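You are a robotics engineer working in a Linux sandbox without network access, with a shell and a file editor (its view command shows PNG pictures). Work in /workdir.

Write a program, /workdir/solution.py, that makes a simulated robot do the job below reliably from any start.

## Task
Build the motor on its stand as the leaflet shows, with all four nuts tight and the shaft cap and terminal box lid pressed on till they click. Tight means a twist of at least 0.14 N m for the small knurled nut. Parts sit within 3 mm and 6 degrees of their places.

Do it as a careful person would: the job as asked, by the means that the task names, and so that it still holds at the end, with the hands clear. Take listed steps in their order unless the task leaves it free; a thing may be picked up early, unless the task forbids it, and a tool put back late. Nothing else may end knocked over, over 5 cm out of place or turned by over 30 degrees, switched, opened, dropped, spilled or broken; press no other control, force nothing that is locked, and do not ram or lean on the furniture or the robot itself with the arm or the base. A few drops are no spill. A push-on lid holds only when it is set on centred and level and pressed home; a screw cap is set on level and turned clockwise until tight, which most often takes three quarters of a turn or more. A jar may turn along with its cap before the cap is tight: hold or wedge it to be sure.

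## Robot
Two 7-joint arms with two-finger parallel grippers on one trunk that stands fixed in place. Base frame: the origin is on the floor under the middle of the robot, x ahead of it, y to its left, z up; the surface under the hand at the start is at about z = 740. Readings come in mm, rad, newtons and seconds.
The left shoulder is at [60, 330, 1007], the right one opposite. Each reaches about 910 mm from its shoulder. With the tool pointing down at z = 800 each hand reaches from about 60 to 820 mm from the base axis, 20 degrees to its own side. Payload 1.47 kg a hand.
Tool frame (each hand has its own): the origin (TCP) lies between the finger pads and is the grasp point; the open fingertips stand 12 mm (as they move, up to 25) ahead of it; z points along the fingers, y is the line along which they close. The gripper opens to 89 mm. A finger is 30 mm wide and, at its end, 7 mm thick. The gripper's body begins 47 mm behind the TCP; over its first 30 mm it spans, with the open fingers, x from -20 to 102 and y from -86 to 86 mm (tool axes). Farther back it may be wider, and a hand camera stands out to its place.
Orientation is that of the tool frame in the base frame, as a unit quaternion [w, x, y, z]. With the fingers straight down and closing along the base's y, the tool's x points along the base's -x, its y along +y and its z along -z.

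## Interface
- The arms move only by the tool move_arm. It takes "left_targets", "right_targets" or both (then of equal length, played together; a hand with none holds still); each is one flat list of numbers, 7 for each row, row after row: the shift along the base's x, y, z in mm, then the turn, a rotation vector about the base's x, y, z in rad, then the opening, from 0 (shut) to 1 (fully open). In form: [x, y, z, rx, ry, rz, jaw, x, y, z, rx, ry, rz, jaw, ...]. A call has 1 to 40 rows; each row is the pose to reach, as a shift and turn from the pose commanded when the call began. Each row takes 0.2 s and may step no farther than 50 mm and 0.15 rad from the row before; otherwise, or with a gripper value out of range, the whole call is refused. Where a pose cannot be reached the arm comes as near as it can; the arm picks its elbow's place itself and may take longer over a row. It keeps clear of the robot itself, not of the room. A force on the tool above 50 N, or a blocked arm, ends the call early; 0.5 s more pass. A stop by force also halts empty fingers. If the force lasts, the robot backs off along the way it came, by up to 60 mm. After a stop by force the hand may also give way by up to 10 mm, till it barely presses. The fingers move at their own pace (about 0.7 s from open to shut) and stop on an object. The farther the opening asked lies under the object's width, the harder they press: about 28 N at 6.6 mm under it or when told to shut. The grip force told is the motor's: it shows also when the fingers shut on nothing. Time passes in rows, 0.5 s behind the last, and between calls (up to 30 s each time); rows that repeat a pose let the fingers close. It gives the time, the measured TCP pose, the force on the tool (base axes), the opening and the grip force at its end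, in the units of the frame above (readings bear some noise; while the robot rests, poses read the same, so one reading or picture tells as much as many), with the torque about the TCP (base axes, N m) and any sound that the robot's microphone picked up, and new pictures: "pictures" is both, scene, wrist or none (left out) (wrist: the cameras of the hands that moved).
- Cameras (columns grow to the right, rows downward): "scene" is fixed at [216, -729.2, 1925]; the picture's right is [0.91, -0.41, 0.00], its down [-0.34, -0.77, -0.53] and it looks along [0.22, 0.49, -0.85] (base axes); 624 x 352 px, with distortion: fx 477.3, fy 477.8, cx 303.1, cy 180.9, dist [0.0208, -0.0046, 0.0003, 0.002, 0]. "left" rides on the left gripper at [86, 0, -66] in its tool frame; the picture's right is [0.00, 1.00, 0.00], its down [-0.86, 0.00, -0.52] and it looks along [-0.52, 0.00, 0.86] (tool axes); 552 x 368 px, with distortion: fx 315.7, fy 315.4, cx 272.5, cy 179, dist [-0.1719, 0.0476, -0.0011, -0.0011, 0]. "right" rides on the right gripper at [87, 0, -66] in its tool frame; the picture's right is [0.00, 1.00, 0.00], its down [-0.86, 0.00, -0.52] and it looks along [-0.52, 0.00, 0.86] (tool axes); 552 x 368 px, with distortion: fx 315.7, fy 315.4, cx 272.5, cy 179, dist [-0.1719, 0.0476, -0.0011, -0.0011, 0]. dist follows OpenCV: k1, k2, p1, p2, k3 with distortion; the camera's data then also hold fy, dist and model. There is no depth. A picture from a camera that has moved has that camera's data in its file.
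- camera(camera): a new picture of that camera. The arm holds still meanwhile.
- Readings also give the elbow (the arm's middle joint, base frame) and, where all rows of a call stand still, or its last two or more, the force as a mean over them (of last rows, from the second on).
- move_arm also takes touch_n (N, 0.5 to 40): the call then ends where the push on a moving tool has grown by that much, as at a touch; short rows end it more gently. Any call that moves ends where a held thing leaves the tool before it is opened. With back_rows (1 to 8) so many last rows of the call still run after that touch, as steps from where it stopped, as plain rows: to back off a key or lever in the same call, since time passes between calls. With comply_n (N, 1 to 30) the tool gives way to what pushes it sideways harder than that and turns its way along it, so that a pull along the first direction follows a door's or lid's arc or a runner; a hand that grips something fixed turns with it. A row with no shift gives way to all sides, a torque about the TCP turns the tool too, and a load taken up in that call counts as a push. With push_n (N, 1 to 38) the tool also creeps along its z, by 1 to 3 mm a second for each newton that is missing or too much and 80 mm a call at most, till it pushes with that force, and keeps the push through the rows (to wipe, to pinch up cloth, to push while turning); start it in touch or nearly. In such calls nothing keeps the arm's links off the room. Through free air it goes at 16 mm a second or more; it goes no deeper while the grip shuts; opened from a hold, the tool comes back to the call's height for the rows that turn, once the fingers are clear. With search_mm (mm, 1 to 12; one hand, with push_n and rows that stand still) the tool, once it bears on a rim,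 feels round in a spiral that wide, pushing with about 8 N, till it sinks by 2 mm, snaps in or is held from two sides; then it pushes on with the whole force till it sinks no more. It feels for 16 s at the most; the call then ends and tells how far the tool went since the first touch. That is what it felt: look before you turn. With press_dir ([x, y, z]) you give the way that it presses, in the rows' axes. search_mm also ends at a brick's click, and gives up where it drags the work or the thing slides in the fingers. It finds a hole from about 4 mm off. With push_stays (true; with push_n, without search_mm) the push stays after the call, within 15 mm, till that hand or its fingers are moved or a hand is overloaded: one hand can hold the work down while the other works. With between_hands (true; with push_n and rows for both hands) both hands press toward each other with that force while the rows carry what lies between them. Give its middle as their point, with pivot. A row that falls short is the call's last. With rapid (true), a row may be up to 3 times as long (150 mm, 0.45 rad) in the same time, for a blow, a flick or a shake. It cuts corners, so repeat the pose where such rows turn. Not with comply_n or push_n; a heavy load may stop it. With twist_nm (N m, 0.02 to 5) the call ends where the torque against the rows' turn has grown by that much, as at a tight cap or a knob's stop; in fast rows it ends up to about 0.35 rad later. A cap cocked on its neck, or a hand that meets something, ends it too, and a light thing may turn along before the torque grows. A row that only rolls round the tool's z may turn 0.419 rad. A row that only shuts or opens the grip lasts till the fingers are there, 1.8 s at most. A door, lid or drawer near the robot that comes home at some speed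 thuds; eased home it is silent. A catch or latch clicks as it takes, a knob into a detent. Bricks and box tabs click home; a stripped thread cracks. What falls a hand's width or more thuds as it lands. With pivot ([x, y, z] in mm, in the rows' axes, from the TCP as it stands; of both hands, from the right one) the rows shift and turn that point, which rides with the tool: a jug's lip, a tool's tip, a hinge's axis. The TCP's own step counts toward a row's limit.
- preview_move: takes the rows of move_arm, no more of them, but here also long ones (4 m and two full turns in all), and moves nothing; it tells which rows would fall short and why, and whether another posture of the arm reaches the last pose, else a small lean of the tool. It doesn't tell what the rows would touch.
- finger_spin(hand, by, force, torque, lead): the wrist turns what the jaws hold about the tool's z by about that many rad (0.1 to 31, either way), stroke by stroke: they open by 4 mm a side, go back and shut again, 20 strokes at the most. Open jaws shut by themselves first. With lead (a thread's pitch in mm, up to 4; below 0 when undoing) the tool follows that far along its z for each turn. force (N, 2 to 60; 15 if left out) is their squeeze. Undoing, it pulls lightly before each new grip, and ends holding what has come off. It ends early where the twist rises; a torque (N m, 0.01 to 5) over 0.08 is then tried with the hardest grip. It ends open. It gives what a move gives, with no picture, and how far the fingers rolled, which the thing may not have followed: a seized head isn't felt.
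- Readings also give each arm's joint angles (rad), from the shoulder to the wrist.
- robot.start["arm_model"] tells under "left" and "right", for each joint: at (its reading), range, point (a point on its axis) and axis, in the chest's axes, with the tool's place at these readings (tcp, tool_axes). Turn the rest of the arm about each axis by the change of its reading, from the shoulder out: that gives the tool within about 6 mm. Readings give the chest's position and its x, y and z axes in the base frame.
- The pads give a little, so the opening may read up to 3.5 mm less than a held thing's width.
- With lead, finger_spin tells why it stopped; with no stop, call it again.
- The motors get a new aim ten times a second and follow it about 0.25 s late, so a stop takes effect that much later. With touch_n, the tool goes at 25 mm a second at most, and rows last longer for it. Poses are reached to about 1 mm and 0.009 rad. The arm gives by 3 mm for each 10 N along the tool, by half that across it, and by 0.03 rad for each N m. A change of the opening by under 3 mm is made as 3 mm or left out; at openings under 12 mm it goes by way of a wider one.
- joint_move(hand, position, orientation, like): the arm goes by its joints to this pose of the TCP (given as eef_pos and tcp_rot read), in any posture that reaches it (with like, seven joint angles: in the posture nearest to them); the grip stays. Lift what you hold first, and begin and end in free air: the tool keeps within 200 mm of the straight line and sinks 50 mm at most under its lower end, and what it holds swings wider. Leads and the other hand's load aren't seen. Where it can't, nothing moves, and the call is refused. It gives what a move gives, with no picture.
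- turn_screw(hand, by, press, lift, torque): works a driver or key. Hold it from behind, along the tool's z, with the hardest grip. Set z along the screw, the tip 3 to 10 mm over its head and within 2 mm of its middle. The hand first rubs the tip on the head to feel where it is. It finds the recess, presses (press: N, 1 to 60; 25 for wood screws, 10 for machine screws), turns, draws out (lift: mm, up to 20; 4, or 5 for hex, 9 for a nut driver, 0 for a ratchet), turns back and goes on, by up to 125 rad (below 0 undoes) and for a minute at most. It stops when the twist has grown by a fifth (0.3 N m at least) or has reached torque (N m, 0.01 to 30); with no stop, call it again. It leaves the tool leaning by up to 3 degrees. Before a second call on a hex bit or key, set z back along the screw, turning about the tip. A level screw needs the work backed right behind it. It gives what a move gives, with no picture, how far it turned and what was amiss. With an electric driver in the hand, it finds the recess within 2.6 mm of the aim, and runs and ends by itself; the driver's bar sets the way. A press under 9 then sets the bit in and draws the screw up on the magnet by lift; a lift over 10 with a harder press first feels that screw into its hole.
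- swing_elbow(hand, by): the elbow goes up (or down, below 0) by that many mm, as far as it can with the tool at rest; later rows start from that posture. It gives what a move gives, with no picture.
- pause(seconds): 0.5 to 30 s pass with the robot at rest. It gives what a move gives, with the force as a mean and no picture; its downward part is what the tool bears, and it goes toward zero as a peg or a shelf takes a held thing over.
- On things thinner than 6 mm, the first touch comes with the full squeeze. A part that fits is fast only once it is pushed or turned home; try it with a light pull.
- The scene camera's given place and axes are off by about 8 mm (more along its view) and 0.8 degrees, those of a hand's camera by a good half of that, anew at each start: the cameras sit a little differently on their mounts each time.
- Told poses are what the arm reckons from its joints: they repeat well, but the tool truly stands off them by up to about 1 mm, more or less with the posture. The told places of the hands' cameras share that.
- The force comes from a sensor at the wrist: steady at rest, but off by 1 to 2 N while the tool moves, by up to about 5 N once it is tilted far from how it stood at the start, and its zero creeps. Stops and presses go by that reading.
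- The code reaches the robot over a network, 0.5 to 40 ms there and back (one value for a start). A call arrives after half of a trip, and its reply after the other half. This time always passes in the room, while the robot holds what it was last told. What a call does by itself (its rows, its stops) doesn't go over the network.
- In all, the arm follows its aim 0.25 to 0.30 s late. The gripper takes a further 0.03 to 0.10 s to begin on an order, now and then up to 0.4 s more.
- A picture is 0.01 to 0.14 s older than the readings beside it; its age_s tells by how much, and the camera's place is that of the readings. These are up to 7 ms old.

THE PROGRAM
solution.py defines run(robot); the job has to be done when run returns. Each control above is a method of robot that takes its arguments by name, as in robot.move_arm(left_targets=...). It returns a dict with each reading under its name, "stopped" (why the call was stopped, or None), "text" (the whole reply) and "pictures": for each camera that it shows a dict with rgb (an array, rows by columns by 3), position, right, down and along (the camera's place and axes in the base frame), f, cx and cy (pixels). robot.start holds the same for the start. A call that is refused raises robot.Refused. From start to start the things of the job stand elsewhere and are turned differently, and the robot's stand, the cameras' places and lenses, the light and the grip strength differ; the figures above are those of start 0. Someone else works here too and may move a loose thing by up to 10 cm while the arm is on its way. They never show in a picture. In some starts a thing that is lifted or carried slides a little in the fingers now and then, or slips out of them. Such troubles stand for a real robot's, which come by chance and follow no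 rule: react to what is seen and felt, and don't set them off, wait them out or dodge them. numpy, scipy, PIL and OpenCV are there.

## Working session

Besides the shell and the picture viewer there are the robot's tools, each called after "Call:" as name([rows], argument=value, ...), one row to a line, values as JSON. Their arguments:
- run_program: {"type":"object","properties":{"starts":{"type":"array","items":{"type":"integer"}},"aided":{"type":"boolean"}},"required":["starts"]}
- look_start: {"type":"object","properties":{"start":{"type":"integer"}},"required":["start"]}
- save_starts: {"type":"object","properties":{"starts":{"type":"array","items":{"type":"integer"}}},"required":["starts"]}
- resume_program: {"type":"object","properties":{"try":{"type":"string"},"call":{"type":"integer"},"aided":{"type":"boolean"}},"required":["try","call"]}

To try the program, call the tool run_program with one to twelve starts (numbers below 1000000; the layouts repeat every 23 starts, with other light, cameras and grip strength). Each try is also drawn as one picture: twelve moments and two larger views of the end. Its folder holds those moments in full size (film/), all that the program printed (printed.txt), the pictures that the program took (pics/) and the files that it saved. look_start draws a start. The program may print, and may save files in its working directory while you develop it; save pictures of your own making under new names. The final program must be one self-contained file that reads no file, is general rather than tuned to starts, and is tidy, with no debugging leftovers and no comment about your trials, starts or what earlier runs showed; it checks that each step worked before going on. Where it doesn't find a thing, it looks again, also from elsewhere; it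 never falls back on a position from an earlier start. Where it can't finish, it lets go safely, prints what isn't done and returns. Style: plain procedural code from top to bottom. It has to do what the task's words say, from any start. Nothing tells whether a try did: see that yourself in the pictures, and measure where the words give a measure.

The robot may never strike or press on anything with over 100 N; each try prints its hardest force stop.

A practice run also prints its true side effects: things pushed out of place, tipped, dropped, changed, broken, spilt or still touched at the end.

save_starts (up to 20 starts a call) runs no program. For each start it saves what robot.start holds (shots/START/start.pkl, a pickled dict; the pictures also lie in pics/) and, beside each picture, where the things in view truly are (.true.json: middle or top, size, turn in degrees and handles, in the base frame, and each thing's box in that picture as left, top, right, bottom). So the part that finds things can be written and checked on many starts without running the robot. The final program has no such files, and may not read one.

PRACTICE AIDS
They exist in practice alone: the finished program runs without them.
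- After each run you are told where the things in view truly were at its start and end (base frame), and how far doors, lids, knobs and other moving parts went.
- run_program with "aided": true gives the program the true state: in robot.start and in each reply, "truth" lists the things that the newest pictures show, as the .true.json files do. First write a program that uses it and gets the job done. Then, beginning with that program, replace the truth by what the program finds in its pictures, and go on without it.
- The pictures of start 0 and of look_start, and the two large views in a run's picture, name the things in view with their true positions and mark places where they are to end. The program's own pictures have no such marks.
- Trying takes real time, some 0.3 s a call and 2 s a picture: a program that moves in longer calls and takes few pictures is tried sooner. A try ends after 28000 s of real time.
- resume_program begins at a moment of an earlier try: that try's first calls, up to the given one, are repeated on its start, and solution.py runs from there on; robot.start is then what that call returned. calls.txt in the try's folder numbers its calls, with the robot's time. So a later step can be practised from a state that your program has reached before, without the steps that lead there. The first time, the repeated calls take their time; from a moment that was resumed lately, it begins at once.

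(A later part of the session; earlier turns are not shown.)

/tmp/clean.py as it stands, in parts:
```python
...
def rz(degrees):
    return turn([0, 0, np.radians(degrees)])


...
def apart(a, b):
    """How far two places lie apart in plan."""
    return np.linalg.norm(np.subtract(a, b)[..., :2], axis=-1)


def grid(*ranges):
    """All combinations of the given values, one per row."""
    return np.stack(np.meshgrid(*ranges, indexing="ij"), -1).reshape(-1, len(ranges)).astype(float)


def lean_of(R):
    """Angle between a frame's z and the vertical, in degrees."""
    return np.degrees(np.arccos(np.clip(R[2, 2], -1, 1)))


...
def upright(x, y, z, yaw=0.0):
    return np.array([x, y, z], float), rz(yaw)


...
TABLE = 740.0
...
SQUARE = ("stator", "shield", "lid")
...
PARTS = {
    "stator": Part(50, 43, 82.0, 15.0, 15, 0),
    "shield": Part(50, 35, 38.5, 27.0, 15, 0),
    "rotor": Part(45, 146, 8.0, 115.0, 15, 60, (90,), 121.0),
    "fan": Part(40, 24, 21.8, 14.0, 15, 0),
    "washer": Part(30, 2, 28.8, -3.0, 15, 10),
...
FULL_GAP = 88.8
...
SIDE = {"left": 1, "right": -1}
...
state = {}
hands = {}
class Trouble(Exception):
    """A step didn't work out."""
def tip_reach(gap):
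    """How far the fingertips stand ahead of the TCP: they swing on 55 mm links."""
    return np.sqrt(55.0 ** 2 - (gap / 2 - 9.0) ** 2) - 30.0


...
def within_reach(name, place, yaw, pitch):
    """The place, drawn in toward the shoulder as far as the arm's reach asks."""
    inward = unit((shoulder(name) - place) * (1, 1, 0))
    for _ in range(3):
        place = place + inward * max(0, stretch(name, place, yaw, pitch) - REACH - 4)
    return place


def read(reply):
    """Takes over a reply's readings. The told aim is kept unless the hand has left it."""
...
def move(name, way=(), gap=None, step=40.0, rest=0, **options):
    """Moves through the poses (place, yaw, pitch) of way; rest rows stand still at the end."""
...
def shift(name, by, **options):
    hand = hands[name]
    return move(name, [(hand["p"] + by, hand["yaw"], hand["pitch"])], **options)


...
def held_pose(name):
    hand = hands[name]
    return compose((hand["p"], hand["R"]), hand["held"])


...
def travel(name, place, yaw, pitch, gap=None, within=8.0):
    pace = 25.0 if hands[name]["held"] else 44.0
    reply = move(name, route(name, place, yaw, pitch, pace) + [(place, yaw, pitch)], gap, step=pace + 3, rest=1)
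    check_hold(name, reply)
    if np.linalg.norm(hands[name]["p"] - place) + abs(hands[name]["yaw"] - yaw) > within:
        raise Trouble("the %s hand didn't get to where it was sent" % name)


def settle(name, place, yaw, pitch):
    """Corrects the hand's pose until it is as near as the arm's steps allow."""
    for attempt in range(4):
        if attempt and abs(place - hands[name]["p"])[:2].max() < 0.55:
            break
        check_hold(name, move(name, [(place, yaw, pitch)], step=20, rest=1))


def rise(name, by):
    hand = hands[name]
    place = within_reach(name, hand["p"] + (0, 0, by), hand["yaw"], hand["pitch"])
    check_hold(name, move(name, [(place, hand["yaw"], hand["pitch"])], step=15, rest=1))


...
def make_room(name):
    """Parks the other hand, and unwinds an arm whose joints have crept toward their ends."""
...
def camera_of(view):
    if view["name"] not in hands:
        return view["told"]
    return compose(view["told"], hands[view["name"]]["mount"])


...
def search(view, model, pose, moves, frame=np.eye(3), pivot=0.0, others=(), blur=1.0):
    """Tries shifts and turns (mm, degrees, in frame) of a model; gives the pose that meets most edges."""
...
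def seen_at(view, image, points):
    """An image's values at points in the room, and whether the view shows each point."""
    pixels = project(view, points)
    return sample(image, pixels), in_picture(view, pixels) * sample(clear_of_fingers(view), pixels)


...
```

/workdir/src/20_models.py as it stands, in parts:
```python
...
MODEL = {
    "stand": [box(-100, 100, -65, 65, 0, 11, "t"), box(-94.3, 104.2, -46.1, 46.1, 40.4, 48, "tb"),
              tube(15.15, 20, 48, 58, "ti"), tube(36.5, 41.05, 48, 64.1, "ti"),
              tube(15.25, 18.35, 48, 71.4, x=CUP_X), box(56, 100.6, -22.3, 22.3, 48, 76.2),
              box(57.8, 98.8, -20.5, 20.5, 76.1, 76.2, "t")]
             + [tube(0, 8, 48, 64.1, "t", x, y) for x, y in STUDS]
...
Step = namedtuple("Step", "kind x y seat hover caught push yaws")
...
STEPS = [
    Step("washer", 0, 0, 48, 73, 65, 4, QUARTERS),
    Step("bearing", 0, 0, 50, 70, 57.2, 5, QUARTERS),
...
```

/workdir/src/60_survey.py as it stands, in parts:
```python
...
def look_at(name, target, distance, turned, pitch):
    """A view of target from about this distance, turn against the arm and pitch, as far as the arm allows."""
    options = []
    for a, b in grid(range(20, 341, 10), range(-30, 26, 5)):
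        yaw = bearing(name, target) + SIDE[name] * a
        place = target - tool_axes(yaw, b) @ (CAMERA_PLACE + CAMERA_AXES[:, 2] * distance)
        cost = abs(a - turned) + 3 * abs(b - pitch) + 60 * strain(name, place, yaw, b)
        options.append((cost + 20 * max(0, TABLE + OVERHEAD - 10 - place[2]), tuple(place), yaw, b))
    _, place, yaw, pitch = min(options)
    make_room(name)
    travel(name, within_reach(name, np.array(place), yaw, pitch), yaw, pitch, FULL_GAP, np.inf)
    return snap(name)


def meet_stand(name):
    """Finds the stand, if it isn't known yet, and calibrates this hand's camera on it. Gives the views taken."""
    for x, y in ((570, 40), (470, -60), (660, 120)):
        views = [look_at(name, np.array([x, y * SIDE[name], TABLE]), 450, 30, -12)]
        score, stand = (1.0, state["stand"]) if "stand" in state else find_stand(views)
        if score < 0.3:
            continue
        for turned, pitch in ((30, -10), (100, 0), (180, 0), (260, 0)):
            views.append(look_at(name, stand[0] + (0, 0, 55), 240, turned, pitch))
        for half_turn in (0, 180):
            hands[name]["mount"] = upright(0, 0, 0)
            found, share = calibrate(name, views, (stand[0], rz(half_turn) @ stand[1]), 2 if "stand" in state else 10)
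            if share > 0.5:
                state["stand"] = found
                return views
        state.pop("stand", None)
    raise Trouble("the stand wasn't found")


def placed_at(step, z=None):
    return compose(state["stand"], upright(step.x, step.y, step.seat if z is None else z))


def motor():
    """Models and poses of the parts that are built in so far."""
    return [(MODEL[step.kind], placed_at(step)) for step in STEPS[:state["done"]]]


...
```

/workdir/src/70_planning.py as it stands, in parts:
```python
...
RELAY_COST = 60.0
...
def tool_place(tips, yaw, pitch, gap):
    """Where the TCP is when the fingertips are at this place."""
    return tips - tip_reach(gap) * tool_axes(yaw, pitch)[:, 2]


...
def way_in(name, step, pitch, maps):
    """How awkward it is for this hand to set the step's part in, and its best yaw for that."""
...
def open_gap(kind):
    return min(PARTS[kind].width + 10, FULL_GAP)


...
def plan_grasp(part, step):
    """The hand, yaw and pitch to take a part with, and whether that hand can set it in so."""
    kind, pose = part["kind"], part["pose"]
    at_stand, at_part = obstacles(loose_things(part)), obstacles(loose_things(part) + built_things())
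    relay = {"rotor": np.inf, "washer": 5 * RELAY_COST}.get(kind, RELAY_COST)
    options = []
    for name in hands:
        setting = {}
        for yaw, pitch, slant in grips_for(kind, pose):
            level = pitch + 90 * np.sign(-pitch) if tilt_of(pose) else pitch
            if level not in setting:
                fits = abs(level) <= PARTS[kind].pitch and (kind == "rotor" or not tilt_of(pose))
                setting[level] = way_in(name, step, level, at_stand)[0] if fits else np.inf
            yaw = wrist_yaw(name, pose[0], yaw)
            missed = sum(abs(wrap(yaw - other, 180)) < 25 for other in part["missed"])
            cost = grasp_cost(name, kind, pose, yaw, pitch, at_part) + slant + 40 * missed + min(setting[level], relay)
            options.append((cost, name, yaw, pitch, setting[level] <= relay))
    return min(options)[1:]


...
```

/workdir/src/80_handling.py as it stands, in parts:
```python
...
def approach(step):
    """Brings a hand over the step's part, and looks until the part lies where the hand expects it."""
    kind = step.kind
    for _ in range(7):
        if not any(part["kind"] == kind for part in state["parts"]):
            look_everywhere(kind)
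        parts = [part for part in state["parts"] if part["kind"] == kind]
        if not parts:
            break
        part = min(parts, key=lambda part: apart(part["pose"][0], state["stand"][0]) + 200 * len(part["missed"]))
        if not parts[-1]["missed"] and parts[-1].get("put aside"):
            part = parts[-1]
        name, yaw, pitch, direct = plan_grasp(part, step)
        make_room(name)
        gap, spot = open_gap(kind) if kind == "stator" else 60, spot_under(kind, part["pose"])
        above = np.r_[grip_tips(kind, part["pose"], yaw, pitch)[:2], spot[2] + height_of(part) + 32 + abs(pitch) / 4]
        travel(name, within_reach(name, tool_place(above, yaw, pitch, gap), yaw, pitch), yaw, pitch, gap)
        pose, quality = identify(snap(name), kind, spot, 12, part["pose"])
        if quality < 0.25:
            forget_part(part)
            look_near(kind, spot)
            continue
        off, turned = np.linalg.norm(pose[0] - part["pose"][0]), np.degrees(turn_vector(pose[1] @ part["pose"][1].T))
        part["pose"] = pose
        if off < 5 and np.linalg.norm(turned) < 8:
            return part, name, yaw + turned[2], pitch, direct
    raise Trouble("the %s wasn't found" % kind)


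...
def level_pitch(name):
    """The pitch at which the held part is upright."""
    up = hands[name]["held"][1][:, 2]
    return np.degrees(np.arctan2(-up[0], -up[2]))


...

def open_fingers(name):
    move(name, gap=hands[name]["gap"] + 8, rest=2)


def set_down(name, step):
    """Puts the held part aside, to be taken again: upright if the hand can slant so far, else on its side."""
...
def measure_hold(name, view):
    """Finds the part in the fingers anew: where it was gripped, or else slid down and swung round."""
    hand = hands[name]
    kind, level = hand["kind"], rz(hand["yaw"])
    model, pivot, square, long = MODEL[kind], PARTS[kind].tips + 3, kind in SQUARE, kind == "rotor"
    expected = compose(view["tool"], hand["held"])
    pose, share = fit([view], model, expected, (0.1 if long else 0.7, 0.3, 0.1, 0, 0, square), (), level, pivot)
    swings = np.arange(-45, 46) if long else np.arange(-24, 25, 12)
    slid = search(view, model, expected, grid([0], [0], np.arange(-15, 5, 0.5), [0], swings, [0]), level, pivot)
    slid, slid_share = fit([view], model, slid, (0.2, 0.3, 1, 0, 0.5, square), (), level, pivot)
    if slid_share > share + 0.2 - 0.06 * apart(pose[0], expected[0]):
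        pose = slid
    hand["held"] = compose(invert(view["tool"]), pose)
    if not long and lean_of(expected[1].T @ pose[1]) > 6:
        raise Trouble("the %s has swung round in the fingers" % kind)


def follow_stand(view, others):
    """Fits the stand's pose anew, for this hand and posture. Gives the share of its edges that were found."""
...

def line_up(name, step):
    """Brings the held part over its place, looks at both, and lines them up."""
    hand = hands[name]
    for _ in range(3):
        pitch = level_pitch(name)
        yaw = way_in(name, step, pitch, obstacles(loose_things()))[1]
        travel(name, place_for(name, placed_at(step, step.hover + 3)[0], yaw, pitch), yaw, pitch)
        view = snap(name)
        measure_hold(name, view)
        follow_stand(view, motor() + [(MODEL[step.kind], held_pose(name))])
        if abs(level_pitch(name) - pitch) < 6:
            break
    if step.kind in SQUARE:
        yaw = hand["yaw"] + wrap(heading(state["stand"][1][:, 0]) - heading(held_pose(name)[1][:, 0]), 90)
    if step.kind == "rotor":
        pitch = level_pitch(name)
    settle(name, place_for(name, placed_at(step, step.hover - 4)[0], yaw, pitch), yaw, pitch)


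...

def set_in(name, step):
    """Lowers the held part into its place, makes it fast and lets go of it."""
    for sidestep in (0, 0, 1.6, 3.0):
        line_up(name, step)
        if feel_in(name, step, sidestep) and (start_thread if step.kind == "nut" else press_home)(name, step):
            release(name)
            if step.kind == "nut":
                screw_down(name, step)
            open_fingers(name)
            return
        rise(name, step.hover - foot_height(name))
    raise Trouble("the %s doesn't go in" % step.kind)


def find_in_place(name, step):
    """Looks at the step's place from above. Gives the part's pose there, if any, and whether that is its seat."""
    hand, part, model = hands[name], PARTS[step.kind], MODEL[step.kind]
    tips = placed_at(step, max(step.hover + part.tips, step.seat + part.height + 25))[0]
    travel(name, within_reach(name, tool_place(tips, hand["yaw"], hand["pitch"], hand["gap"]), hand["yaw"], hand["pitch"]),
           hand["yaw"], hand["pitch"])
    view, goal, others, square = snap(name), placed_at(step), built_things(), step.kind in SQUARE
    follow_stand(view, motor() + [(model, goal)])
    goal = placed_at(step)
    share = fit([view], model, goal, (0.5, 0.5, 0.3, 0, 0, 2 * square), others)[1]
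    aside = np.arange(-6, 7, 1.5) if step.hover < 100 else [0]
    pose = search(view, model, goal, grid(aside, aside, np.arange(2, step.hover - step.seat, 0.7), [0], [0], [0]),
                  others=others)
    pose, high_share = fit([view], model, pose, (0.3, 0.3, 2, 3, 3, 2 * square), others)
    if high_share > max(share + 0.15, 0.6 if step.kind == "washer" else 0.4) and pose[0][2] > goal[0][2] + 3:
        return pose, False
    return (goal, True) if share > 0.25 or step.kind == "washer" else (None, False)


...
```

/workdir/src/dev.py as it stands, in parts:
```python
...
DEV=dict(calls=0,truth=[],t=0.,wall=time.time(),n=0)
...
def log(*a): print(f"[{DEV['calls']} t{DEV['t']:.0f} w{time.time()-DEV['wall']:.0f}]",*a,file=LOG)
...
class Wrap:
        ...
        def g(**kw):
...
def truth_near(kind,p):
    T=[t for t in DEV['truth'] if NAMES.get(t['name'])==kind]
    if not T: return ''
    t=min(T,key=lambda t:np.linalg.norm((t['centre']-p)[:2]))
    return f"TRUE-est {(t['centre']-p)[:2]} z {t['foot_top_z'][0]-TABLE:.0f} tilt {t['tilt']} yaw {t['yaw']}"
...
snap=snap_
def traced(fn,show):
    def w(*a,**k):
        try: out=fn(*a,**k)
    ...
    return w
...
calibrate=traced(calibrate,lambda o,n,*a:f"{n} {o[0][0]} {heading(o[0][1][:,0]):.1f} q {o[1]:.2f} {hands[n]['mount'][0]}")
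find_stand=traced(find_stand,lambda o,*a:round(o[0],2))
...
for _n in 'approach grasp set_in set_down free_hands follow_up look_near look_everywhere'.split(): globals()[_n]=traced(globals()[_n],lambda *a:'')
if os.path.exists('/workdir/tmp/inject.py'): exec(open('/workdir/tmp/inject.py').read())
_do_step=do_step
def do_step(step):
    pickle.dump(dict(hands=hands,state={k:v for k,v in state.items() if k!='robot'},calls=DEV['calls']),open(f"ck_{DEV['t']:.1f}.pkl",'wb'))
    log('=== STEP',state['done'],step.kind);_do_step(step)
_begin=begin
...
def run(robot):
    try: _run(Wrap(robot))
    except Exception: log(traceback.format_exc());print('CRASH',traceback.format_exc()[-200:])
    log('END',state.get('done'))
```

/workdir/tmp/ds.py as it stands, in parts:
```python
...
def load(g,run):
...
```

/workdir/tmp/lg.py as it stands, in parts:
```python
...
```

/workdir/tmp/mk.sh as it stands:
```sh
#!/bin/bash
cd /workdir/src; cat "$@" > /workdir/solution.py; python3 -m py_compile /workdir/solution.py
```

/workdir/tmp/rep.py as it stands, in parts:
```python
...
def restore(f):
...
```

View /workdir/tmp/o.jpg

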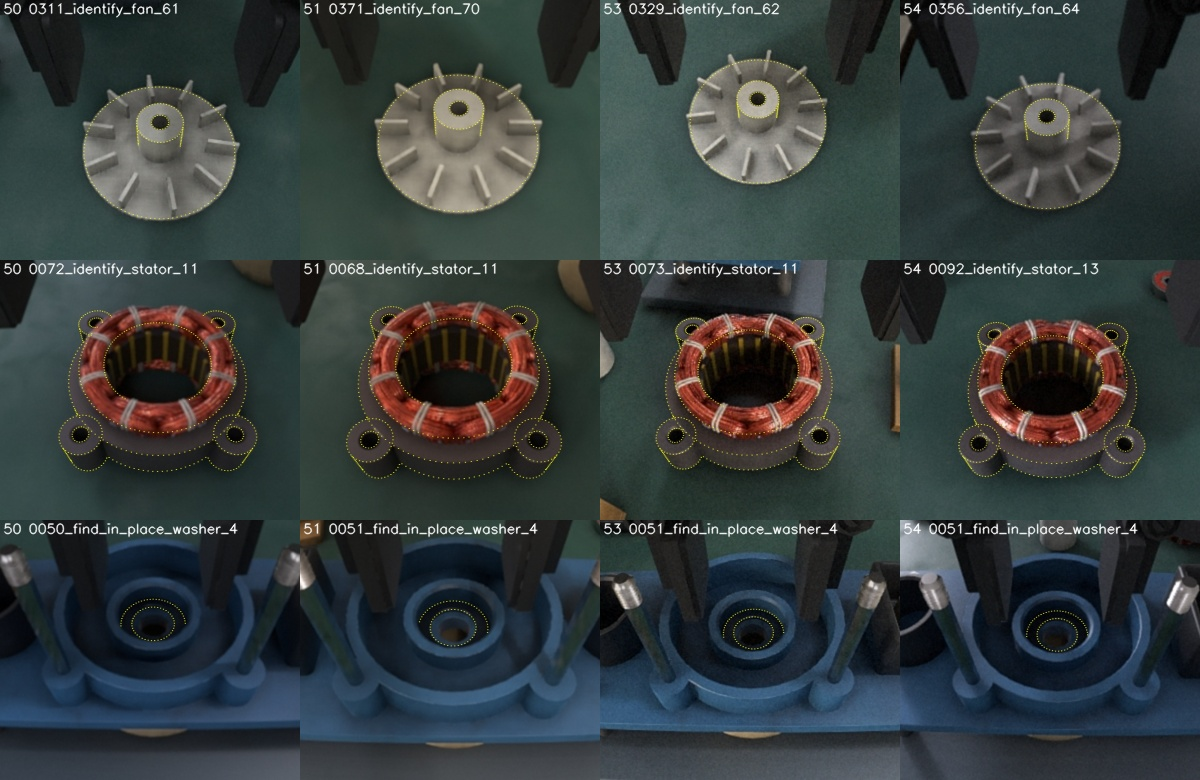

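```bash
cd /workdir/src; python3 - <<'E'
def sub(f,a,b,n=1):
    s=open(f).read();assert s.count(a)>=1,(f,a);open(f,'w').write(s.replace(a,b) if n==0 else s.replace(a,b,n))
s=open('60_survey.py').read()
a=s.index('def meet_stand');b=s.index('def placed_at')
s=s[:a]+'''def meet_stand(name):
    """Finds the stand, if it isn't known yet, and calibrates this hand's camera on it. Gives the views taken."""
    far = []
    for x, y, least in ((570, 40, 0.58), (690, -60, 0.5), (470, -60, 0.3), (660, 120, 0.3)):
        hands[name]["mount"] = upright(0, 0, 0)
        far.append(look_at(name, np.array([x, y * SIDE[name], TABLE]), 450, 30, -12))
        score, stand = (1.0, state["stand"]) if "stand" in state else find_stand(far)
        if score < least:
            continue
        views = far + [look_at(name, stand[0] + (0, 0, 55), 240, turned, pitch)
                       for turned, pitch in ((30, -10), (100, 0), (180, 0), (260, 0))]
        for half_turn in (0, 180):
            hands[name]["mount"] = upright(0, 0, 0)
            found, share = calibrate(name, views, (stand[0], rz(half_turn) @ stand[1]), 2 if "stand" in state else 10)
            if share > 0.5:
                state["stand"] = found
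                return views
        state.pop("stand", None)
    raise Trouble("the stand wasn't found")


'''+s[b:]
open('60_survey.py','w').write(s)
sub('70_planning.py','''    relay = {"rotor": np.inf, "washer": 5 * RELAY_COST}.get(kind, RELAY_COST)
''','''    relay = {"rotor": np.inf, "washer": 5 * RELAY_COST}.get(kind, RELAY_COST)
    relay += min(way_in(name, step, 0, at_stand)[0] for name in hands)
''')
sub('80_handling.py','''key=lambda part: apart(part["pose"][0], state["stand"][0]) + 200 * len(part["missed"]))''','''key=lambda part: apart(part["pose"][0], placed_at(step)[0]) * (1 + len(part["missed"])))''')
sub('80_handling.py','''    if slid_share > share + 0.2 - 0.06 * apart(pose[0], expected[0]):
        pose = slid
''','''    swung = not long and lean_of(expected[1].T @ slid[1]) > 6
    if slid_share > max(share + 0.2 - 0.06 * apart(pose[0], expected[0]), 0.55 * swung):
        pose = slid
''')
sub('80_handling.py','''    if not long and lean_of(expected[1].T @ pose[1]) > 6:
''','''    if swung and pose is slid:
''')
sub('80_handling.py','''def set_in(name, step):''','''def tamp(name, step):
    """Presses a bearing that was let go above its seat down with the fingertips, till it lies flush."""
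    hand, top = hands[name], step.seat + PARTS[step.kind].height
    for push in (8, 16, 28):
        rise(name, 12)
        move(name, gap=14)
        shift(name, (0, 0, TABLE + top - 6 + tip_reach(14) - hand["p"][2]), touch_n=push, step=4)
        if hand["p"][2] - tip_reach(14) < TABLE + top + 1.5:
            break
    rise(name, 12)
    move(name, gap=open_gap(step.kind))


def set_in(name, step):''')
sub('80_handling.py','''            open_fingers(name)
            return
''','''            open_fingers(name)
            if step.kind == "bearing" and state["released"][1][2] > TABLE + step.seat + 2:
                tamp(name, step)
            return
''')
sub('80_handling.py','''    travel(name, within_reach(name, tool_place(tips, hand["yaw"], hand["pitch"], hand["gap"]), hand["yaw"], hand["pitch"]),
           hand["yaw"], hand["pitch"])
''','''    yaw, pitch = hand["yaw"], hand["pitch"]
    travel(name, within_reach(name, tool_place(tips, yaw, pitch, hand["gap"]), yaw, pitch), yaw, pitch, within=np.inf)
''')
sub('80_handling.py','0.6 if step.kind == "washer"','0.72 if step.kind == "washer"')
sub('80_handling.py','if quality < 0.25:','if quality < 0.2:')
sub('dev.py',"    log('=== STEP',state['done'],step.kind);_do_step(step)","    if state['done']>=DEV.get('stop',99): raise SystemError('stop')\n    log('=== STEP',state['done'],step.kind);_do_step(step)")
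sub('dev.py',"    except Exception: log(","    except SystemError: pass\n    except Exception: log(")
sub('dev.py',"if os.path.exists('/workdir/tmp/inject.py')","START=int(os.getcwd().split('_start')[-1])\nif os.path.exists('/workdir/tmp/inject.py')")
E
cat > ../tmp/inject.py <<'E'
DEV['stop']=2
OFF={50:(2.0,0),51:(0,2.0),53:(-2.8,0),54:(0,-3.0)}.get(START)
if OFF:
    _feel=feel_in
    def feel_in(name,step,side):
        if step.kind=='washer':
            h=hands[name];settle(name,h['p']+rz(h['yaw'])@(*OFF,0),h['yaw'],h['pitch'])
        return _feel(name,step,side)
E
../tmp/mk.sh [0-9]*.py dev.py; cd ..; for s in 50 51 52 53 54; do grep -m2 '=== STEP' runs/017_start$s/log.txt | tr '\n' ' '; echo; done; grep -h 'find_stand' runs/01[67]*/log.txt | awk '{print $NF}' | sort | tr '\n' ' '; cat tmp/det.py
```

```text
[35 t67 w167] === STEP 0 washer [50 t108 w225] === STEP 1 bearing 
[35 t66 w166] === STEP 0 washer [51 t108 w227] === STEP 1 bearing 
[35 t66 w158] === STEP 0 washer [54 t111 w221] === STEP 1 bearing 
[35 t66 w138] === STEP 0 washer [51 t106 w201] === STEP 1 bearing 
[35 t66 w165] === STEP 0 washer [51 t109 w228] === STEP 1 bearing 
0.44 0.45 0.46 0.61 0.63 0.67 0.67 0.68 0.69 0.7 0.72 0.72 0.72 0.72 0.73 0.74 0.74 0.74 0.76 0.76 0.77 0.82 from ds import *
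np.set_printoptions(suppress=True,precision=2,linewidth=170)
g=lib(sorted(glob.glob('/workdir/src/[0-5]*.py')));globals().update({k:v for k,v in g.items() if not k.startswith('__')})
M=pickle.load(open('/workdir/tmp/mounts.pkl','rb'))
for r in RUNS[int(sys.argv[1])::2]:
    V,T=load(g,r);S=M[r]['S'];t0=time.time();txt=''
    for n in SIDE: hands[n]['mount']=M[r][n]
    P=plan_points(S[0]-(30,0,0),(350,560),2.0);taken=[];free=seen_free(V,P,0)
    for k in LOOKS:
        L=[(s,p) for s,p in spots_of(V,k,P,free) if not (abs((p-S[0])@S[1])[:2]<(110,75)).all() and all(np.linalg.norm((p-q)[:2])>rr+PARTS[k].radius-3 for q,rr in taken)]
        tr=[t for t in T if t['kind']==k];n={'nut':4,'bearing':2}.get(k,1);taken+=[(p,PARTS[k].radius) for s,p in L[:n]];txt+=f" {k[:4]}"
        for i,(s,p) in enumerate(L[:n+1]):
            pose,q=max((locate(v,k,upright(*p),14,True) for v in best_views(V,k,p)[:2]),key=lambda a:a[1])
            e=min([np.linalg.norm((pose[0]-t['centre'])[:2]) for t in tr] or [-1])
            txt+=(' ' if i<n else '|')+f"{s*100:.0f}/{q*100:.0f}"+('' if 0<=e<3.5 or i==n else '?' if e<0 else f'({e:.0f})')
            if i==0 and k in('stator','shield','washer'):
                t=[t for t in T if t['kind']==k.replace('washer','washer rest')]
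                if t:
                    d=wrap(heading(pose[1][:,0])-t[0]['yaw'],180 if k=='washer' else 90)
                    if abs(d)>2: txt+=f"<{d:.0f}>"
    print(r[-2:],round(time.time()-t0),txt,flush=True)
```

Call:
resume_program(try="017_start52", call=54, aided=true)

```text
start 52: the program ran to its end; ended at 146 s after 24 calls; force stops 0; side effects: none; picture: runs/018_start52/film.png
truly, at the start (base frame, mm): motor flange stand middle [491.0, 55.0, 798.0], turned 89.0 degrees; preload washer middle [418.0, 206.0, 759.0], turned -96.0 degrees; ball bearing middle [518.0, 224.0, 744.0], turned -90.0 degrees; fan motor stator middle [484.0, 476.0, 762.0], turned -78.0 degrees; cage rotor middle [608.0, 371.0, 822.0], turned -95.0 degrees; brass spacer middle [379.0, 284.0, 744.0], turned 46.0 degrees; ball bearing middle [584.0, 242.0, 744.0], turned 160.0 degrees; rear end shield middle [573.0, -118.0, 757.0], turned -83.0 degrees; shaft seal middle [432.0, -201.0, 744.0], turned -84.0 degrees; cooling fan middle [693.0, -272.0, 752.0], turned -8.0 degrees; run capacitor middle [734.0, -119.0, 771.0], turned 44.0 degrees; small knurled nut middle [614.0, 108.0, 750.0], turned -65.0 degrees; small knurled nut middle [488.0, -139.0, 750.0], turned -91.0 degrees; small knurled nut middle [514.0, -305.0, 750.0], turned 147.0 degrees; small knurled nut middle [582.0, -234.0, 750.0], turned 70.0 degrees; shaft cap middle [461.0, -282.0, 747.0], turned 84.0 degrees
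truly, at the end (base frame, mm): motor flange stand middle [491.0, 55.0, 798.0], turned 89.0 degrees; ball bearing middle [491.0, 53.0, 794.0], turned -136.0 degrees; fan motor stator middle [484.0, 476.0, 762.0], turned -78.0 degrees; cage rotor middle [608.0, 371.0, 822.0], turned -95.0 degrees; brass spacer middle [379.0, 284.0, 744.0], turned 46.0 degrees; ball bearing middle [584.0, 242.0, 744.0], turned 160.0 degrees; rear end shield middle [573.0, -118.0, 757.0], turned -83.0 degrees; shaft seal middle [432.0, -201.0, 744.0], turned -84.0 degrees; cooling fan middle [693.0, -272.0, 752.0], turned -8.0 degrees; run capacitor middle [734.0, -119.0, 771.0], turned 44.0 degrees; small knurled nut middle [614.0, 108.0, 750.0], turned -65.0 degrees; small knurled nut middle [488.0, -139.0, 750.0], turned -91.0 degrees; small knurled nut middle [514.0, -305.0, 750.0], turned 147.0 degrees; small knurled nut middle [582.0, -234.0, 750.0], turned 70.0 degrees; shaft cap middle [461.0, -282.0, 747.0], turned 84.0 degrees; terminal box lid middle [725.0, 206.0, 748.0], turned 135.0 degrees
```

Call:
resume_program(try="017_start50", call=35, aided=true)

```text
start 50: the program ran to its end; ended at 126 s after 43 calls; force stops 0; side effects: none; picture: runs/019_start50/film.png
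truly, at the start (base frame, mm): motor flange stand middle [580.0, 18.0, 798.0], turned -96.0 degrees; preload washer middle [461.0, 245.0, 759.0], turned -88.0 degrees; ball bearing middle [522.0, 347.0, 744.0], turned 135.0 degrees; fan motor stator middle [522.0, 457.0, 762.0], turned -158.0 degrees; cage rotor middle [566.0, 214.0, 822.0], turned -124.0 degrees; brass spacer middle [436.0, 156.0, 744.0], turned 39.0 degrees; ball bearing middle [418.0, -33.0, 744.0], turned -169.0 degrees; rear end shield middle [515.0, -289.0, 757.0], turned -59.0 degrees; shaft seal middle [690.0, -57.0, 744.0], turned -64.0 degrees; cooling fan middle [635.0, -200.0, 752.0], turned 171.0 degrees; run capacitor middle [660.0, 190.0, 771.0], turned -118.0 degrees; small knurled nut middle [374.0, 175.0, 750.0], turned 12.0 degrees; small knurled nut middle [388.0, -270.0, 750.0], turned -116.0 degrees; small knurled nut middle [588.0, -383.0, 750.0], turned 4.0 degrees; small knurled nut middle [426.0, -90.0, 750.0], turned -20.0 degrees; shaft cap middle [650.0, -339.0, 747.0], turned -4.0 degrees
truly, at the end (base frame, mm): motor flange stand middle [580.0, 18.0, 798.0], turned -96.0 degrees; preload washer middle [581.0, 20.0, 789.0], turned -107.0 degrees; ball bearing middle [522.0, 347.0, 744.0], turned 135.0 degrees; fan motor stator middle [522.0, 457.0, 762.0], turned -158.0 degrees; cage rotor middle [566.0, 214.0, 822.0], turned -124.0 degrees; brass spacer middle [436.0, 156.0, 744.0], turned 39.0 degrees; ball bearing middle [581.0, 20.0, 794.0], turned 160.0 degrees; rear end shield middle [515.0, -289.0, 757.0], turned -59.0 degrees; shaft seal middle [690.0, -57.0, 744.0], turned -64.0 degrees; cooling fan middle [635.0, -200.0, 752.0], turned 171.0 degrees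; run capacitor middle [660.0, 190.0, 771.0], turned -118.0 degrees; small knurled nut middle [374.0, 175.0, 750.0], turned 12.0 degrees; small knurled nut middle [388.0, -270.0, 750.0], turned -116.0 degrees; small knurled nut middle [426.0, -90.0, 750.0], turned -20.0 degrees; terminal box lid middle [506.0, -155.0, 748.0], turned -110.0 degrees; rotor holder middle [566.0, 214.0, 765.0], turned -124.0 degrees
```

Call:
resume_program(try="017_start51", call=35, aided=true)

```text
start 51: the program ran to its end; ended at 117 s after 39 calls; force stops 0; side effects: none; picture: runs/020_start51/film.png
truly, at the start (base frame, mm): motor flange stand middle [514.0, 19.0, 798.0], turned 160.0 degrees; preload washer middle [437.0, 203.0, 759.0], turned -95.0 degrees; ball bearing middle [609.0, 201.0, 744.0], turned -114.0 degrees; fan motor stator middle [520.0, 476.0, 762.0], turned 32.0 degrees; cage rotor middle [706.0, 377.0, 822.0], turned -105.0 degrees; brass spacer middle [511.0, 365.0, 744.0], turned -28.0 degrees; ball bearing middle [686.0, 108.0, 744.0], turned -83.0 degrees; rear end shield middle [524.0, -198.0, 757.0], turned -162.0 degrees; shaft seal middle [575.0, -108.0, 744.0], turned -6.0 degrees; cooling fan middle [498.0, -337.0, 752.0], turned 150.0 degrees; run capacitor middle [633.0, -165.0, 771.0], turned 20.0 degrees; small knurled nut middle [636.0, -216.0, 750.0], turned 80.0 degrees; small knurled nut middle [682.0, -253.0, 750.0], turned 98.0 degrees; small knurled nut middle [406.0, -171.0, 750.0], turned 168.0 degrees; small knurled nut middle [384.0, -128.0, 750.0], turned 152.0 degrees; shaft cap middle [735.0, -273.0, 747.0], turned -73.0 degrees
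truly, at the end (base frame, mm): motor flange stand middle [514.0, 19.0, 798.0], turned 160.0 degrees; ball bearing middle [609.0, 201.0, 744.0], turned -114.0 degrees; fan motor stator middle [520.0, 476.0, 762.0], turned 32.0 degrees; cage rotor middle [706.0, 377.0, 822.0], turned -105.0 degrees; brass spacer middle [511.0, 365.0, 744.0], turned -28.0 degrees; ball bearing middle [516.0, 18.0, 794.0], turned -102.0 degrees; rear end shield middle [524.0, -198.0, 757.0], turned -162.0 degrees; shaft seal middle [575.0, -108.0, 744.0], turned -6.0 degrees; cooling fan middle [498.0, -337.0, 752.0], turned 150.0 degrees; run capacitor middle [633.0, -165.0, 771.0], turned 20.0 degrees; small knurled nut middle [636.0, -216.0, 750.0], turned 80.0 degrees; small knurled nut middle [682.0, -253.0, 750.0], turned 98.0 degrees; small knurled nut middle [406.0, -171.0, 750.0], turned 168.0 degrees; small knurled nut middle [384.0, -128.0, 750.0], turned 152.0 degrees; shaft cap middle [735.0, -273.0, 747.0], turned -73.0 degrees; terminal box lid middle [728.0, -129.0, 748.0], turned -167.0 degrees
```

```bash
cd /workdir; python3 tmp/lg.py 018 52 66 80 | grep -v follow_stand | cut -c1-170; for r in "019 50" "020 51"; do python3 tmp/lg.py $r 42 80 'lower|fit (find|meas)|tamp|!!' | cut -c1-170; done
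```

```text
66 L travel<line_up 16 p [489.9 54.1 841.9] tip 77.2 yaw 178/0 gap 28.9 24N F [0.1 0. -0.1]
67 fit measure_hold<line_up bearing q 0.88 n 160 mv [-0. 0.2 -0.] z 73.4 lean 0.2 yaw -46.7 at [490.6 52.8] TRUE-est [-0.6 1.2] z 73 tilt 0 yaw -136.0
67 fit measure_hold<line_up bearing q 0.91 n 160 mv [-0. 0.2 -0.1] z 73.5 lean 0.5 yaw -46.7 at [490.6 52.8] TRUE-est [-0.7 1.2] z 73 tilt 0 yaw -136.0
67 ** measure_hold held [0.4 0.2 28.6] level 0.3
68 L settle<line_up 2 p [490.7 53.2 835.2] tip 70.5 yaw 178/0 gap 28.9 25N F [0. 0.1 0.]
69 L lower<feel_in 6 p [491.1 52.8 825.5] tip 60.8 yaw 178/0 gap 28.9 25N F [0.1 -0.1 -0.3] @5 TOUCH
69 ** lower bearing foot 57.0
70 L lower<press_home 4 p [491.2 53.4 823.1] tip 58.4 yaw 178/0 gap 28.9 24N F [-0.4 0.2 0.] @4 TOUCH
70 ** lower bearing foot 54.6
71 L open_fingers<set_in 2 p [491.2 53.4 823.1] tip 58.9 yaw 178/0 gap 37.2 0N F [0.1 0. -0.1]
72 L rise<tamp 2 p [491. 53.3 834.5] tip 70.3 yaw 178/0 gap 37.2 0N F [0.1 -0.2 0.1]
73 L tamp<set_in 1 p [491. 53.3 834.4] tip 69.4 yaw 178/0 gap 14.4 0N F [0.2 0. 0.2]
74 L tamp<set_in 5 p [491.5 53. 824.2] tip 59.2 yaw 178/0 gap 14.4 0N F [-0.1 0.3 0.7] @5 TOUCH
75 L rise<tamp 2 p [490.9 53. 836.] tip 71.0 yaw 178/0 gap 14.4 0N F [0.2 0.1 -0.1]
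76 L tamp<set_in 1 p [490.9 53. 836.] tip 72.1 yaw 178/0 gap 40.3 0N F [0.2 0.3 -0.2]
76 ** set_in
77 L travel<find_in_place 2 p [490.5 53.1 847.6] tip 83.7 yaw 178/0 gap 40.3 0N F [0.1 0.1 0.1]
78 fit find_in_place<follow_up bearing q 0.99 n 179 mv [0.3 0.1 -0.] z 50.0 lean 0.0 yaw 88.4 at [491.9 52.2] TRUE-est [-0.9 0.8] z 50 tilt 0 yaw -136.0
78 fit find_in_place<follow_up bearing q 0.98 n 179 mv [-0.1 0.1 0.5] z 51.5 lean 0.4 yaw 88.4 at [493.1 52.2] TRUE-est [-2. 0.8] z 50 tilt 0 yaw -136.0
78 ** find_in_place bearing 50.0 True fast False
78 ** follow_up
78 END 2
44 fit measure_hold<line_up washer q 0.31 n 89 mv [0.1 -0.1 -0.] z 75.6 lean 0.1 yaw 74.9 at [580.3 20.2] TRUE-est [-0.3 -0.2] z 75 tilt 0 yaw -107.0
44 fit measure_hold<line_up washer q 0.36 n 89 mv [0. -0.1 -0.1] z 75.7 lean 0.2 yaw 74.9 at [580.4 20.2] TRUE-est [-0.4 -0.2] z 75 tilt 0 yaw -107.0
50 L lower<feel_in 7 p [581.8 19.9 823.8] tip 59.0 yaw -5/-0 gap 28.4 28N F [0. 0.1 0.4] @4 TOUCH
50 ** lower washer foot 62.1
51 L lower<press_home 5 p [582.7 19.3 823.7] tip 58.9 yaw -5/-0 gap 28.4 28N F [0. 0. 0.2] @3 TOUCH
51 ** lower washer foot 62.0
54 fit find_in_place<follow_up washer q 0.23 n 76 mv [0.4 -0.2 0.1] z 47.9 lean 0.0 yaw -95.1 at [581. 19.8] TRUE-est [-0. 0.2] z 48 tilt 0 yaw -107.0
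54 fit find_in_place<follow_up washer q 0.58 n 106 mv [-0. 0.3 -0.6] z 62.5 lean 0.9 yaw -95.1 at [575.5 20.3] TRUE-est [5.5 -0.3] z 48 tilt 0 yaw -107.0
67 fit measure_hold<line_up bearing q 1.00 n 161 mv [-0.1 -0.2 -0.] z 72.7 lean 0.2 yaw -35.2 at [581.7 20.5] TRUE-est [-0.7 1.5] z 72 tilt 0 yaw 156.0
67 fit measure_hold<line_up bearing q 1.00 n 161 mv [0. -0.2 -0.2] z 72.8 lean 0.2 yaw -35.2 at [581.7 20.6] TRUE-est [-0.7 1.4] z 72 tilt 0 yaw 156.0
69 R lower<feel_in 6 p [580.7 19.6 823.8] tip 59.1 yaw -95/0 gap 29.3 28N F [-0.1 -0.1 -0.1] @6 TOUCH
69 ** lower bearing foot 55.2
70 R lower<press_home 3 p [580.8 19.6 823.2] tip 58.5 yaw -95/0 gap 29.3 28N F [0.1 -0.6 0.3] @3 TOUCH
70 ** lower bearing foot 54.6
72 R rise<tamp 2 p [579.8 20. 834.9] tip 70.7 yaw -95/0 gap 37.2 0N F [0.1 -0.1 -0.1]
73 R tamp<set_in 1 p [579.8 20.1 835.] tip 70.0 yaw -95/0 gap 14.4 0N F [0.1 -0.1 -0.1]
74 R tamp<set_in 5 p [580.8 20.4 824.3] tip 59.3 yaw -95/0 gap 14.4 1N F [-0.1 -0.2 0.4] @5 TOUCH
75 R rise<tamp 2 p [579.8 19.9 836.] tip 71.0 yaw -95/0 gap 14.4 0N F [-0.2 0.1 -0.1]
76 R tamp<set_in 1 p [579.8 19.9 836.] tip 72.2 yaw -95/0 gap 40.5 0N F [-0.2 0. 0.]
78 fit find_in_place<follow_up bearing q 0.99 n 179 mv [-0. 0.3 -0.1] z 50.1 lean 0.0 yaw -95.5 at [581.1 19.3] TRUE-est [-0.1 0.7] z 50 tilt 0 yaw 160.0
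78 fit find_in_place<follow_up bearing q 0.99 n 179 mv [-0.1 0.3 0.1] z 51.9 lean 1.4 yaw -95.5 at [581.1 20.7] TRUE-est [-0.1 -0.6] z 50 tilt 0 yaw 160.0
45 fit measure_hold<line_up washer q 0.27 n 88 mv [0.4 -0.1 0.] z 76.4 lean 0.2 yaw 150.0 at [516.6 19.1] TRUE-est [-0.6 -0.1] z 76 tilt 1 yaw -31.0
45 fit measure_hold<line_up washer q 0.29 n 88 mv [0. -0. -0.2] z 76.1 lean 0.3 yaw 150.0 at [516.7 19.4] TRUE-est [-0.7 -0.4] z 76 tilt 1 yaw -31.0
48 L lower<feel_in 7 p [512.9 19.6 823.3] tip 58.5 yaw 70/0 gap 28.3 27N F [0. 0. 1.] @5 TOUCH
48 ** lower washer foot 61.2
49 L lower<press_home 5 p [513.9 19.2 823.2] tip 58.4 yaw 70/0 gap 28.3 28N F [0. 0.2 1.3] @3 TOUCH
49 ** lower washer foot 61.1
52 fit find_in_place<follow_up washer q 0.44 n 71 mv [0.7 0.3 0.2] z 47.8 lean 0.0 yaw 160.2 at [515.6 18.5] TRUE-est [-0.6 -0.5] z 48 tilt 0 yaw -31.0
52 fit find_in_place<follow_up washer q 0.39 n 61 mv [0. -0.1 0.9] z 49.1 lean 0.3 yaw 160.2 at [514.6 16.] TRUE-est [0.4 2.] z 48 tilt 0 yaw -31.0
63 fit measure_hold<line_up bearing q 0.74 n 161 mv [-0.6 -0. -0.] z 73.2 lean 0.1 yaw -19.8 at [515.8 20.1] TRUE-est [-0.8 -1.1] z 73 tilt 0 yaw -103.0
63 fit measure_hold<line_up bearing q 0.72 n 161 mv [-0. -0. -0.1] z 73.7 lean 0.1 yaw -19.8 at [515.6 19.6] TRUE-est [-0.6 -0.6] z 73 tilt 0 yaw -103.0
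65 L lower<feel_in 5 p [515.4 17.6 824.6] tip 59.9 yaw 70/0 gap 29.5 28N F [-0.1 0.1 0.3] @5 TOUCH
65 ** lower bearing foot 55.4
66 L lower<press_home 3 p [515.7 18.4 823.4] tip 58.7 yaw 70/0 gap 29.5 28N F [0. 0.2 0.4] @3 TOUCH
66 ** lower bearing foot 54.2
68 L rise<tamp 2 p [514.9 17.5 835.] tip 70.9 yaw 70/0 gap 37.7 0N F [-0.1 -0.3 0.4]
69 L tamp<set_in 1 p [514.9 17.5 834.9] tip 69.9 yaw 70/0 gap 13.7 0N F [-0.2 -0.4 0.6]
70 L tamp<set_in 5 p [515.7 18. 824.3] tip 59.3 yaw 70/0 gap 13.7 0N F [-0.2 -0.1 0.8] @5 TOUCH
71 L rise<tamp 2 p [515.1 18.1 835.8] tip 70.8 yaw 70/0 gap 13.7 0N F [-0.5 0.1 0.2]
72 L tamp<set_in 1 p [515.1 18.1 835.8] tip 71.9 yaw 70/0 gap 39.6 0N F [-0.2 0. 0.2]
74 fit find_in_place<follow_up bearing q 0.86 n 179 mv [0.2 -0.1 0.1] z 49.9 lean 0.0 yaw 160.2 at [516.1 18.7] TRUE-est [-0.1 -0.7] z 50 tilt 0 yaw -102.0
74 fit find_in_place<follow_up bearing q 0.59 n 179 mv [0. -0.1 -0.2] z 53.6 lean 2.1 yaw 160.2 at [514.7 15.9] TRUE-est [1.5 2.] z 50 tilt 0 yaw -102.0
```

```bash
cd /workdir/src; python3 - <<'E'
def sub(f,a,b,n=1):
    s=open(f).read();assert s.count(a)>=1,(f,a);open(f,'w').write(s.replace(a,b) if n==0 else s.replace(a,b,n))
sub('20_models.py','Step("washer", 0, 0, 48, 73,','Step("washer", 0, 0, 48, 71,')
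sub('80_handling.py','np.arange(2, step.hover - step.seat, 0.7)','np.arange(2, step.hover - step.seat - 9, 0.7)')
sub('60_survey.py','yaw, pitch, FULL_GAP, np.inf)','yaw, pitch, gap, np.inf)')
sub('60_survey.py','''    make_room(name)
    travel(name, within''','''    gap = None if hands[name]["held"] else FULL_GAP
    make_room(name)
    travel(name, within''')
sub('80_handling.py','''def line_up(name, step):''','''def find_stand_again(name):
    """Looks from high up for a stand that has been moved."""
    for turned in (30, 150):
        view, old = look_at(name, state["stand"][0] + (0, 0, 55), 400, turned, -12), state["stand"]
        for size, angle, blur in ((110, 32, 2.5), (12, 6, 1.0)):
            steps = np.linspace(-size, size, 45)
            moves = grid(steps, steps, [0], [0], [0], np.linspace(-angle, angle, 11))
            state["stand"] = search(view, MODEL["stand"], state["stand"], moves, others=motor(), blur=blur)
        if follow_stand(view, motor()) > 0.4:
            return
        state["stand"] = old
    raise Trouble("the stand wasn't found")


def line_up(name, step):''')
sub('80_handling.py','''        follow_stand(view, motor() + [(MODEL[step.kind], held_pose(name))])
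        if abs(level_pitch(name) - pitch) < 6:
''','''        if follow_stand(view, motor() + [(MODEL[step.kind], held_pose(name))]) < 0.3:
            find_stand_again(name)
        elif abs(level_pitch(name) - pitch) < 6:
''')
sub('dev.py',"_do_step=do_step","""_tamp=tamp
def tamp(name,step):
    snap(name);log('** before tamp',truth_near('bearing',placed_at(step)[0]));_tamp(name,step)
find_stand_again=traced(find_stand_again,lambda *a:state['stand'][0])
_do_step=do_step""")
E
cd ..; grep -h 'fit follow_stand<line_up' runs/017*/log.txt | awk '{print $8}' | sort | uniq -c | head -8 | tr '\n' ' '
cat > tmp/t7.py <<'E'
from rep import *
rng=np.random.default_rng(0)
for r in (50,51,53,54):
  fs=sorted(glob.glob(f'/workdir/runs/017_start{r}/dbg/*.pkl'));n=0;txt=''
  for f in fs:
    d=pickle.load(open(f,'rb'))
    if 'stand' not in d['state'] or d['state']['stand'] is None: continue
    w=d['who']
    if 'line_up' in w:
        v,d=restore(f);S=state['stand'];a=rng.uniform(0,360);state['stand']=(S[0]+rz(a)@(rng.uniform(10,100),0,0),rz(rng.uniform(-20,20))@S[1])
        h=hands[v['name']];txt+=f" {follow_stand(v,motor()+[(MODEL[h['kind']],held_pose(v['name']))]):.2f}"
    if 'look_at' in w and (d['state']['done']>0 or n<2):
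        v,d=restore(f);S=state['stand']
        if seen_at(v,v['image'],S[0][None])[1][0]<.5 or np.linalg.norm(camera_of(v)[0]-S[0])<380 or not abs(hands[v['name']]['mount'][0]).any(): continue
        n+=1;g['look_at']=lambda *a:v
        for k in range(3):
            state['stand']=(S[0]+rz(rng.uniform(0,360))@(rng.uniform(10,100),0,0),rz(rng.uniform(-25,25))@S[1]);t=time.time()
            try: find_stand_again(v['name']);print(r,f[-8:],state['done'],(state['stand'][0]-S[0])[:2],round(follow_stand(v,motor()),2),round(time.time()-t,1))
            except Trouble as e: print(r,f[-8:],e)
  print(txt)
E
cd tmp; python3 t7.py
```

```text
      1 0.42       1 0.44       1 0.45       1 0.46       1 0.47       1 0.48       2 0.49       2 0.50 50 0014.pkl 0 [-0.14  0.23] 0.69 2.5
50 0014.pkl the stand wasn't found
50 0014.pkl 0 [-0.1   0.23] 0.69 1.9
50 0016.pkl the stand wasn't found
50 0016.pkl 0 [-0.29  0.52] 0.72 2.1
50 0016.pkl 0 [-0.29  0.52] 0.73 2.3
 0.05 0.07 0.06 0.11 0.19 0.25 0.05 0.11 0.05 0.10 0.10 0.10 0.20 0.17 0.07 0.07
51 0014.pkl the stand wasn't found
51 0014.pkl the stand wasn't found
51 0014.pkl 0 [1.38 0.14] 0.59 1.9
51 0016.pkl 0 [1.1  1.29] 0.79 1.9
51 0016.pkl 0 [1.08 1.25] 0.79 1.8
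51 0016.pkl 0 [1.07 1.24] 0.78 1.6
51 0273.pkl 10 [1.18 1.39] 0.65 2.1
51 0273.pkl 10 [1.14 1.27] 0.65 2.0
51 0273.pkl 10 [1.19 1.38] 0.65 2.1
 0.09 0.08 0.09 0.09 0.07 0.17 0.15 0.15 0.07 0.07 0.05 0.05 0.06 0.05 0.12 0.17 0.02 0.06
53 0014.pkl 0 [-1.94 -0.14] 0.73 2.5
53 0014.pkl 0 [-1.95 -0.14] 0.73 2.3
53 0014.pkl 0 [-1.94 -0.14] 0.73 2.4
53 0016.pkl 0 [-2.39 -0.34] 0.69 2.1
53 0016.pkl 0 [-2.39 -0.33] 0.69 2.1
53 0016.pkl the stand wasn't found
 0.12 0.09 0.13 0.13 0.13 0.18 0.27 0.24 0.21 0.16 0.15 0.11 0.15 0.15 0.06 0.11
54 0014.pkl 0 [-0.27 -0.71] 0.72 2.1
54 0014.pkl 0 [-0.25 -0.76] 0.72 2.0
54 0014.pkl 0 [-0.26 -0.74] 0.72 2.0
54 0016.pkl 0 [0.2  0.06] 0.6 2.1
54 0016.pkl 0 [0.2  0.04] 0.61 2.2
54 0016.pkl 0 [0.21 0.08] 0.6 1.9
 0.11 0.12 0.08 0.08 0.26 0.09 0.15 0.09 0.11 0.07 0.04 0.15 0.14 0.10 0.05 0.08
```

```bash
cd /workdir/src; python3 - <<'E'
def sub(f,a,b,n=1):
    s=open(f).read();assert s.count(a)>=1,(f,a);open(f,'w').write(s.replace(a,b) if n==0 else s.replace(a,b,n))
sub('80_handling.py','''    for _ in range(3):
        pitch = level_pitch(name)''','''    for _ in range(4):
        pitch = level_pitch(name)''')
sub('80_handling.py','''held_pose(name))]) < 0.3:''','''held_pose(name))]) < 0.31:''')
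sub('80_handling.py','''            break
    if step.kind in SQUARE:''','''            break
    else:
        raise Trouble("the %s can't be lined up" % step.kind)
    if step.kind in SQUARE:''')
E
rm ../tmp/inject.py; ../tmp/mk.sh [0-9]*.py dev.py
```

```text
(no output)
```

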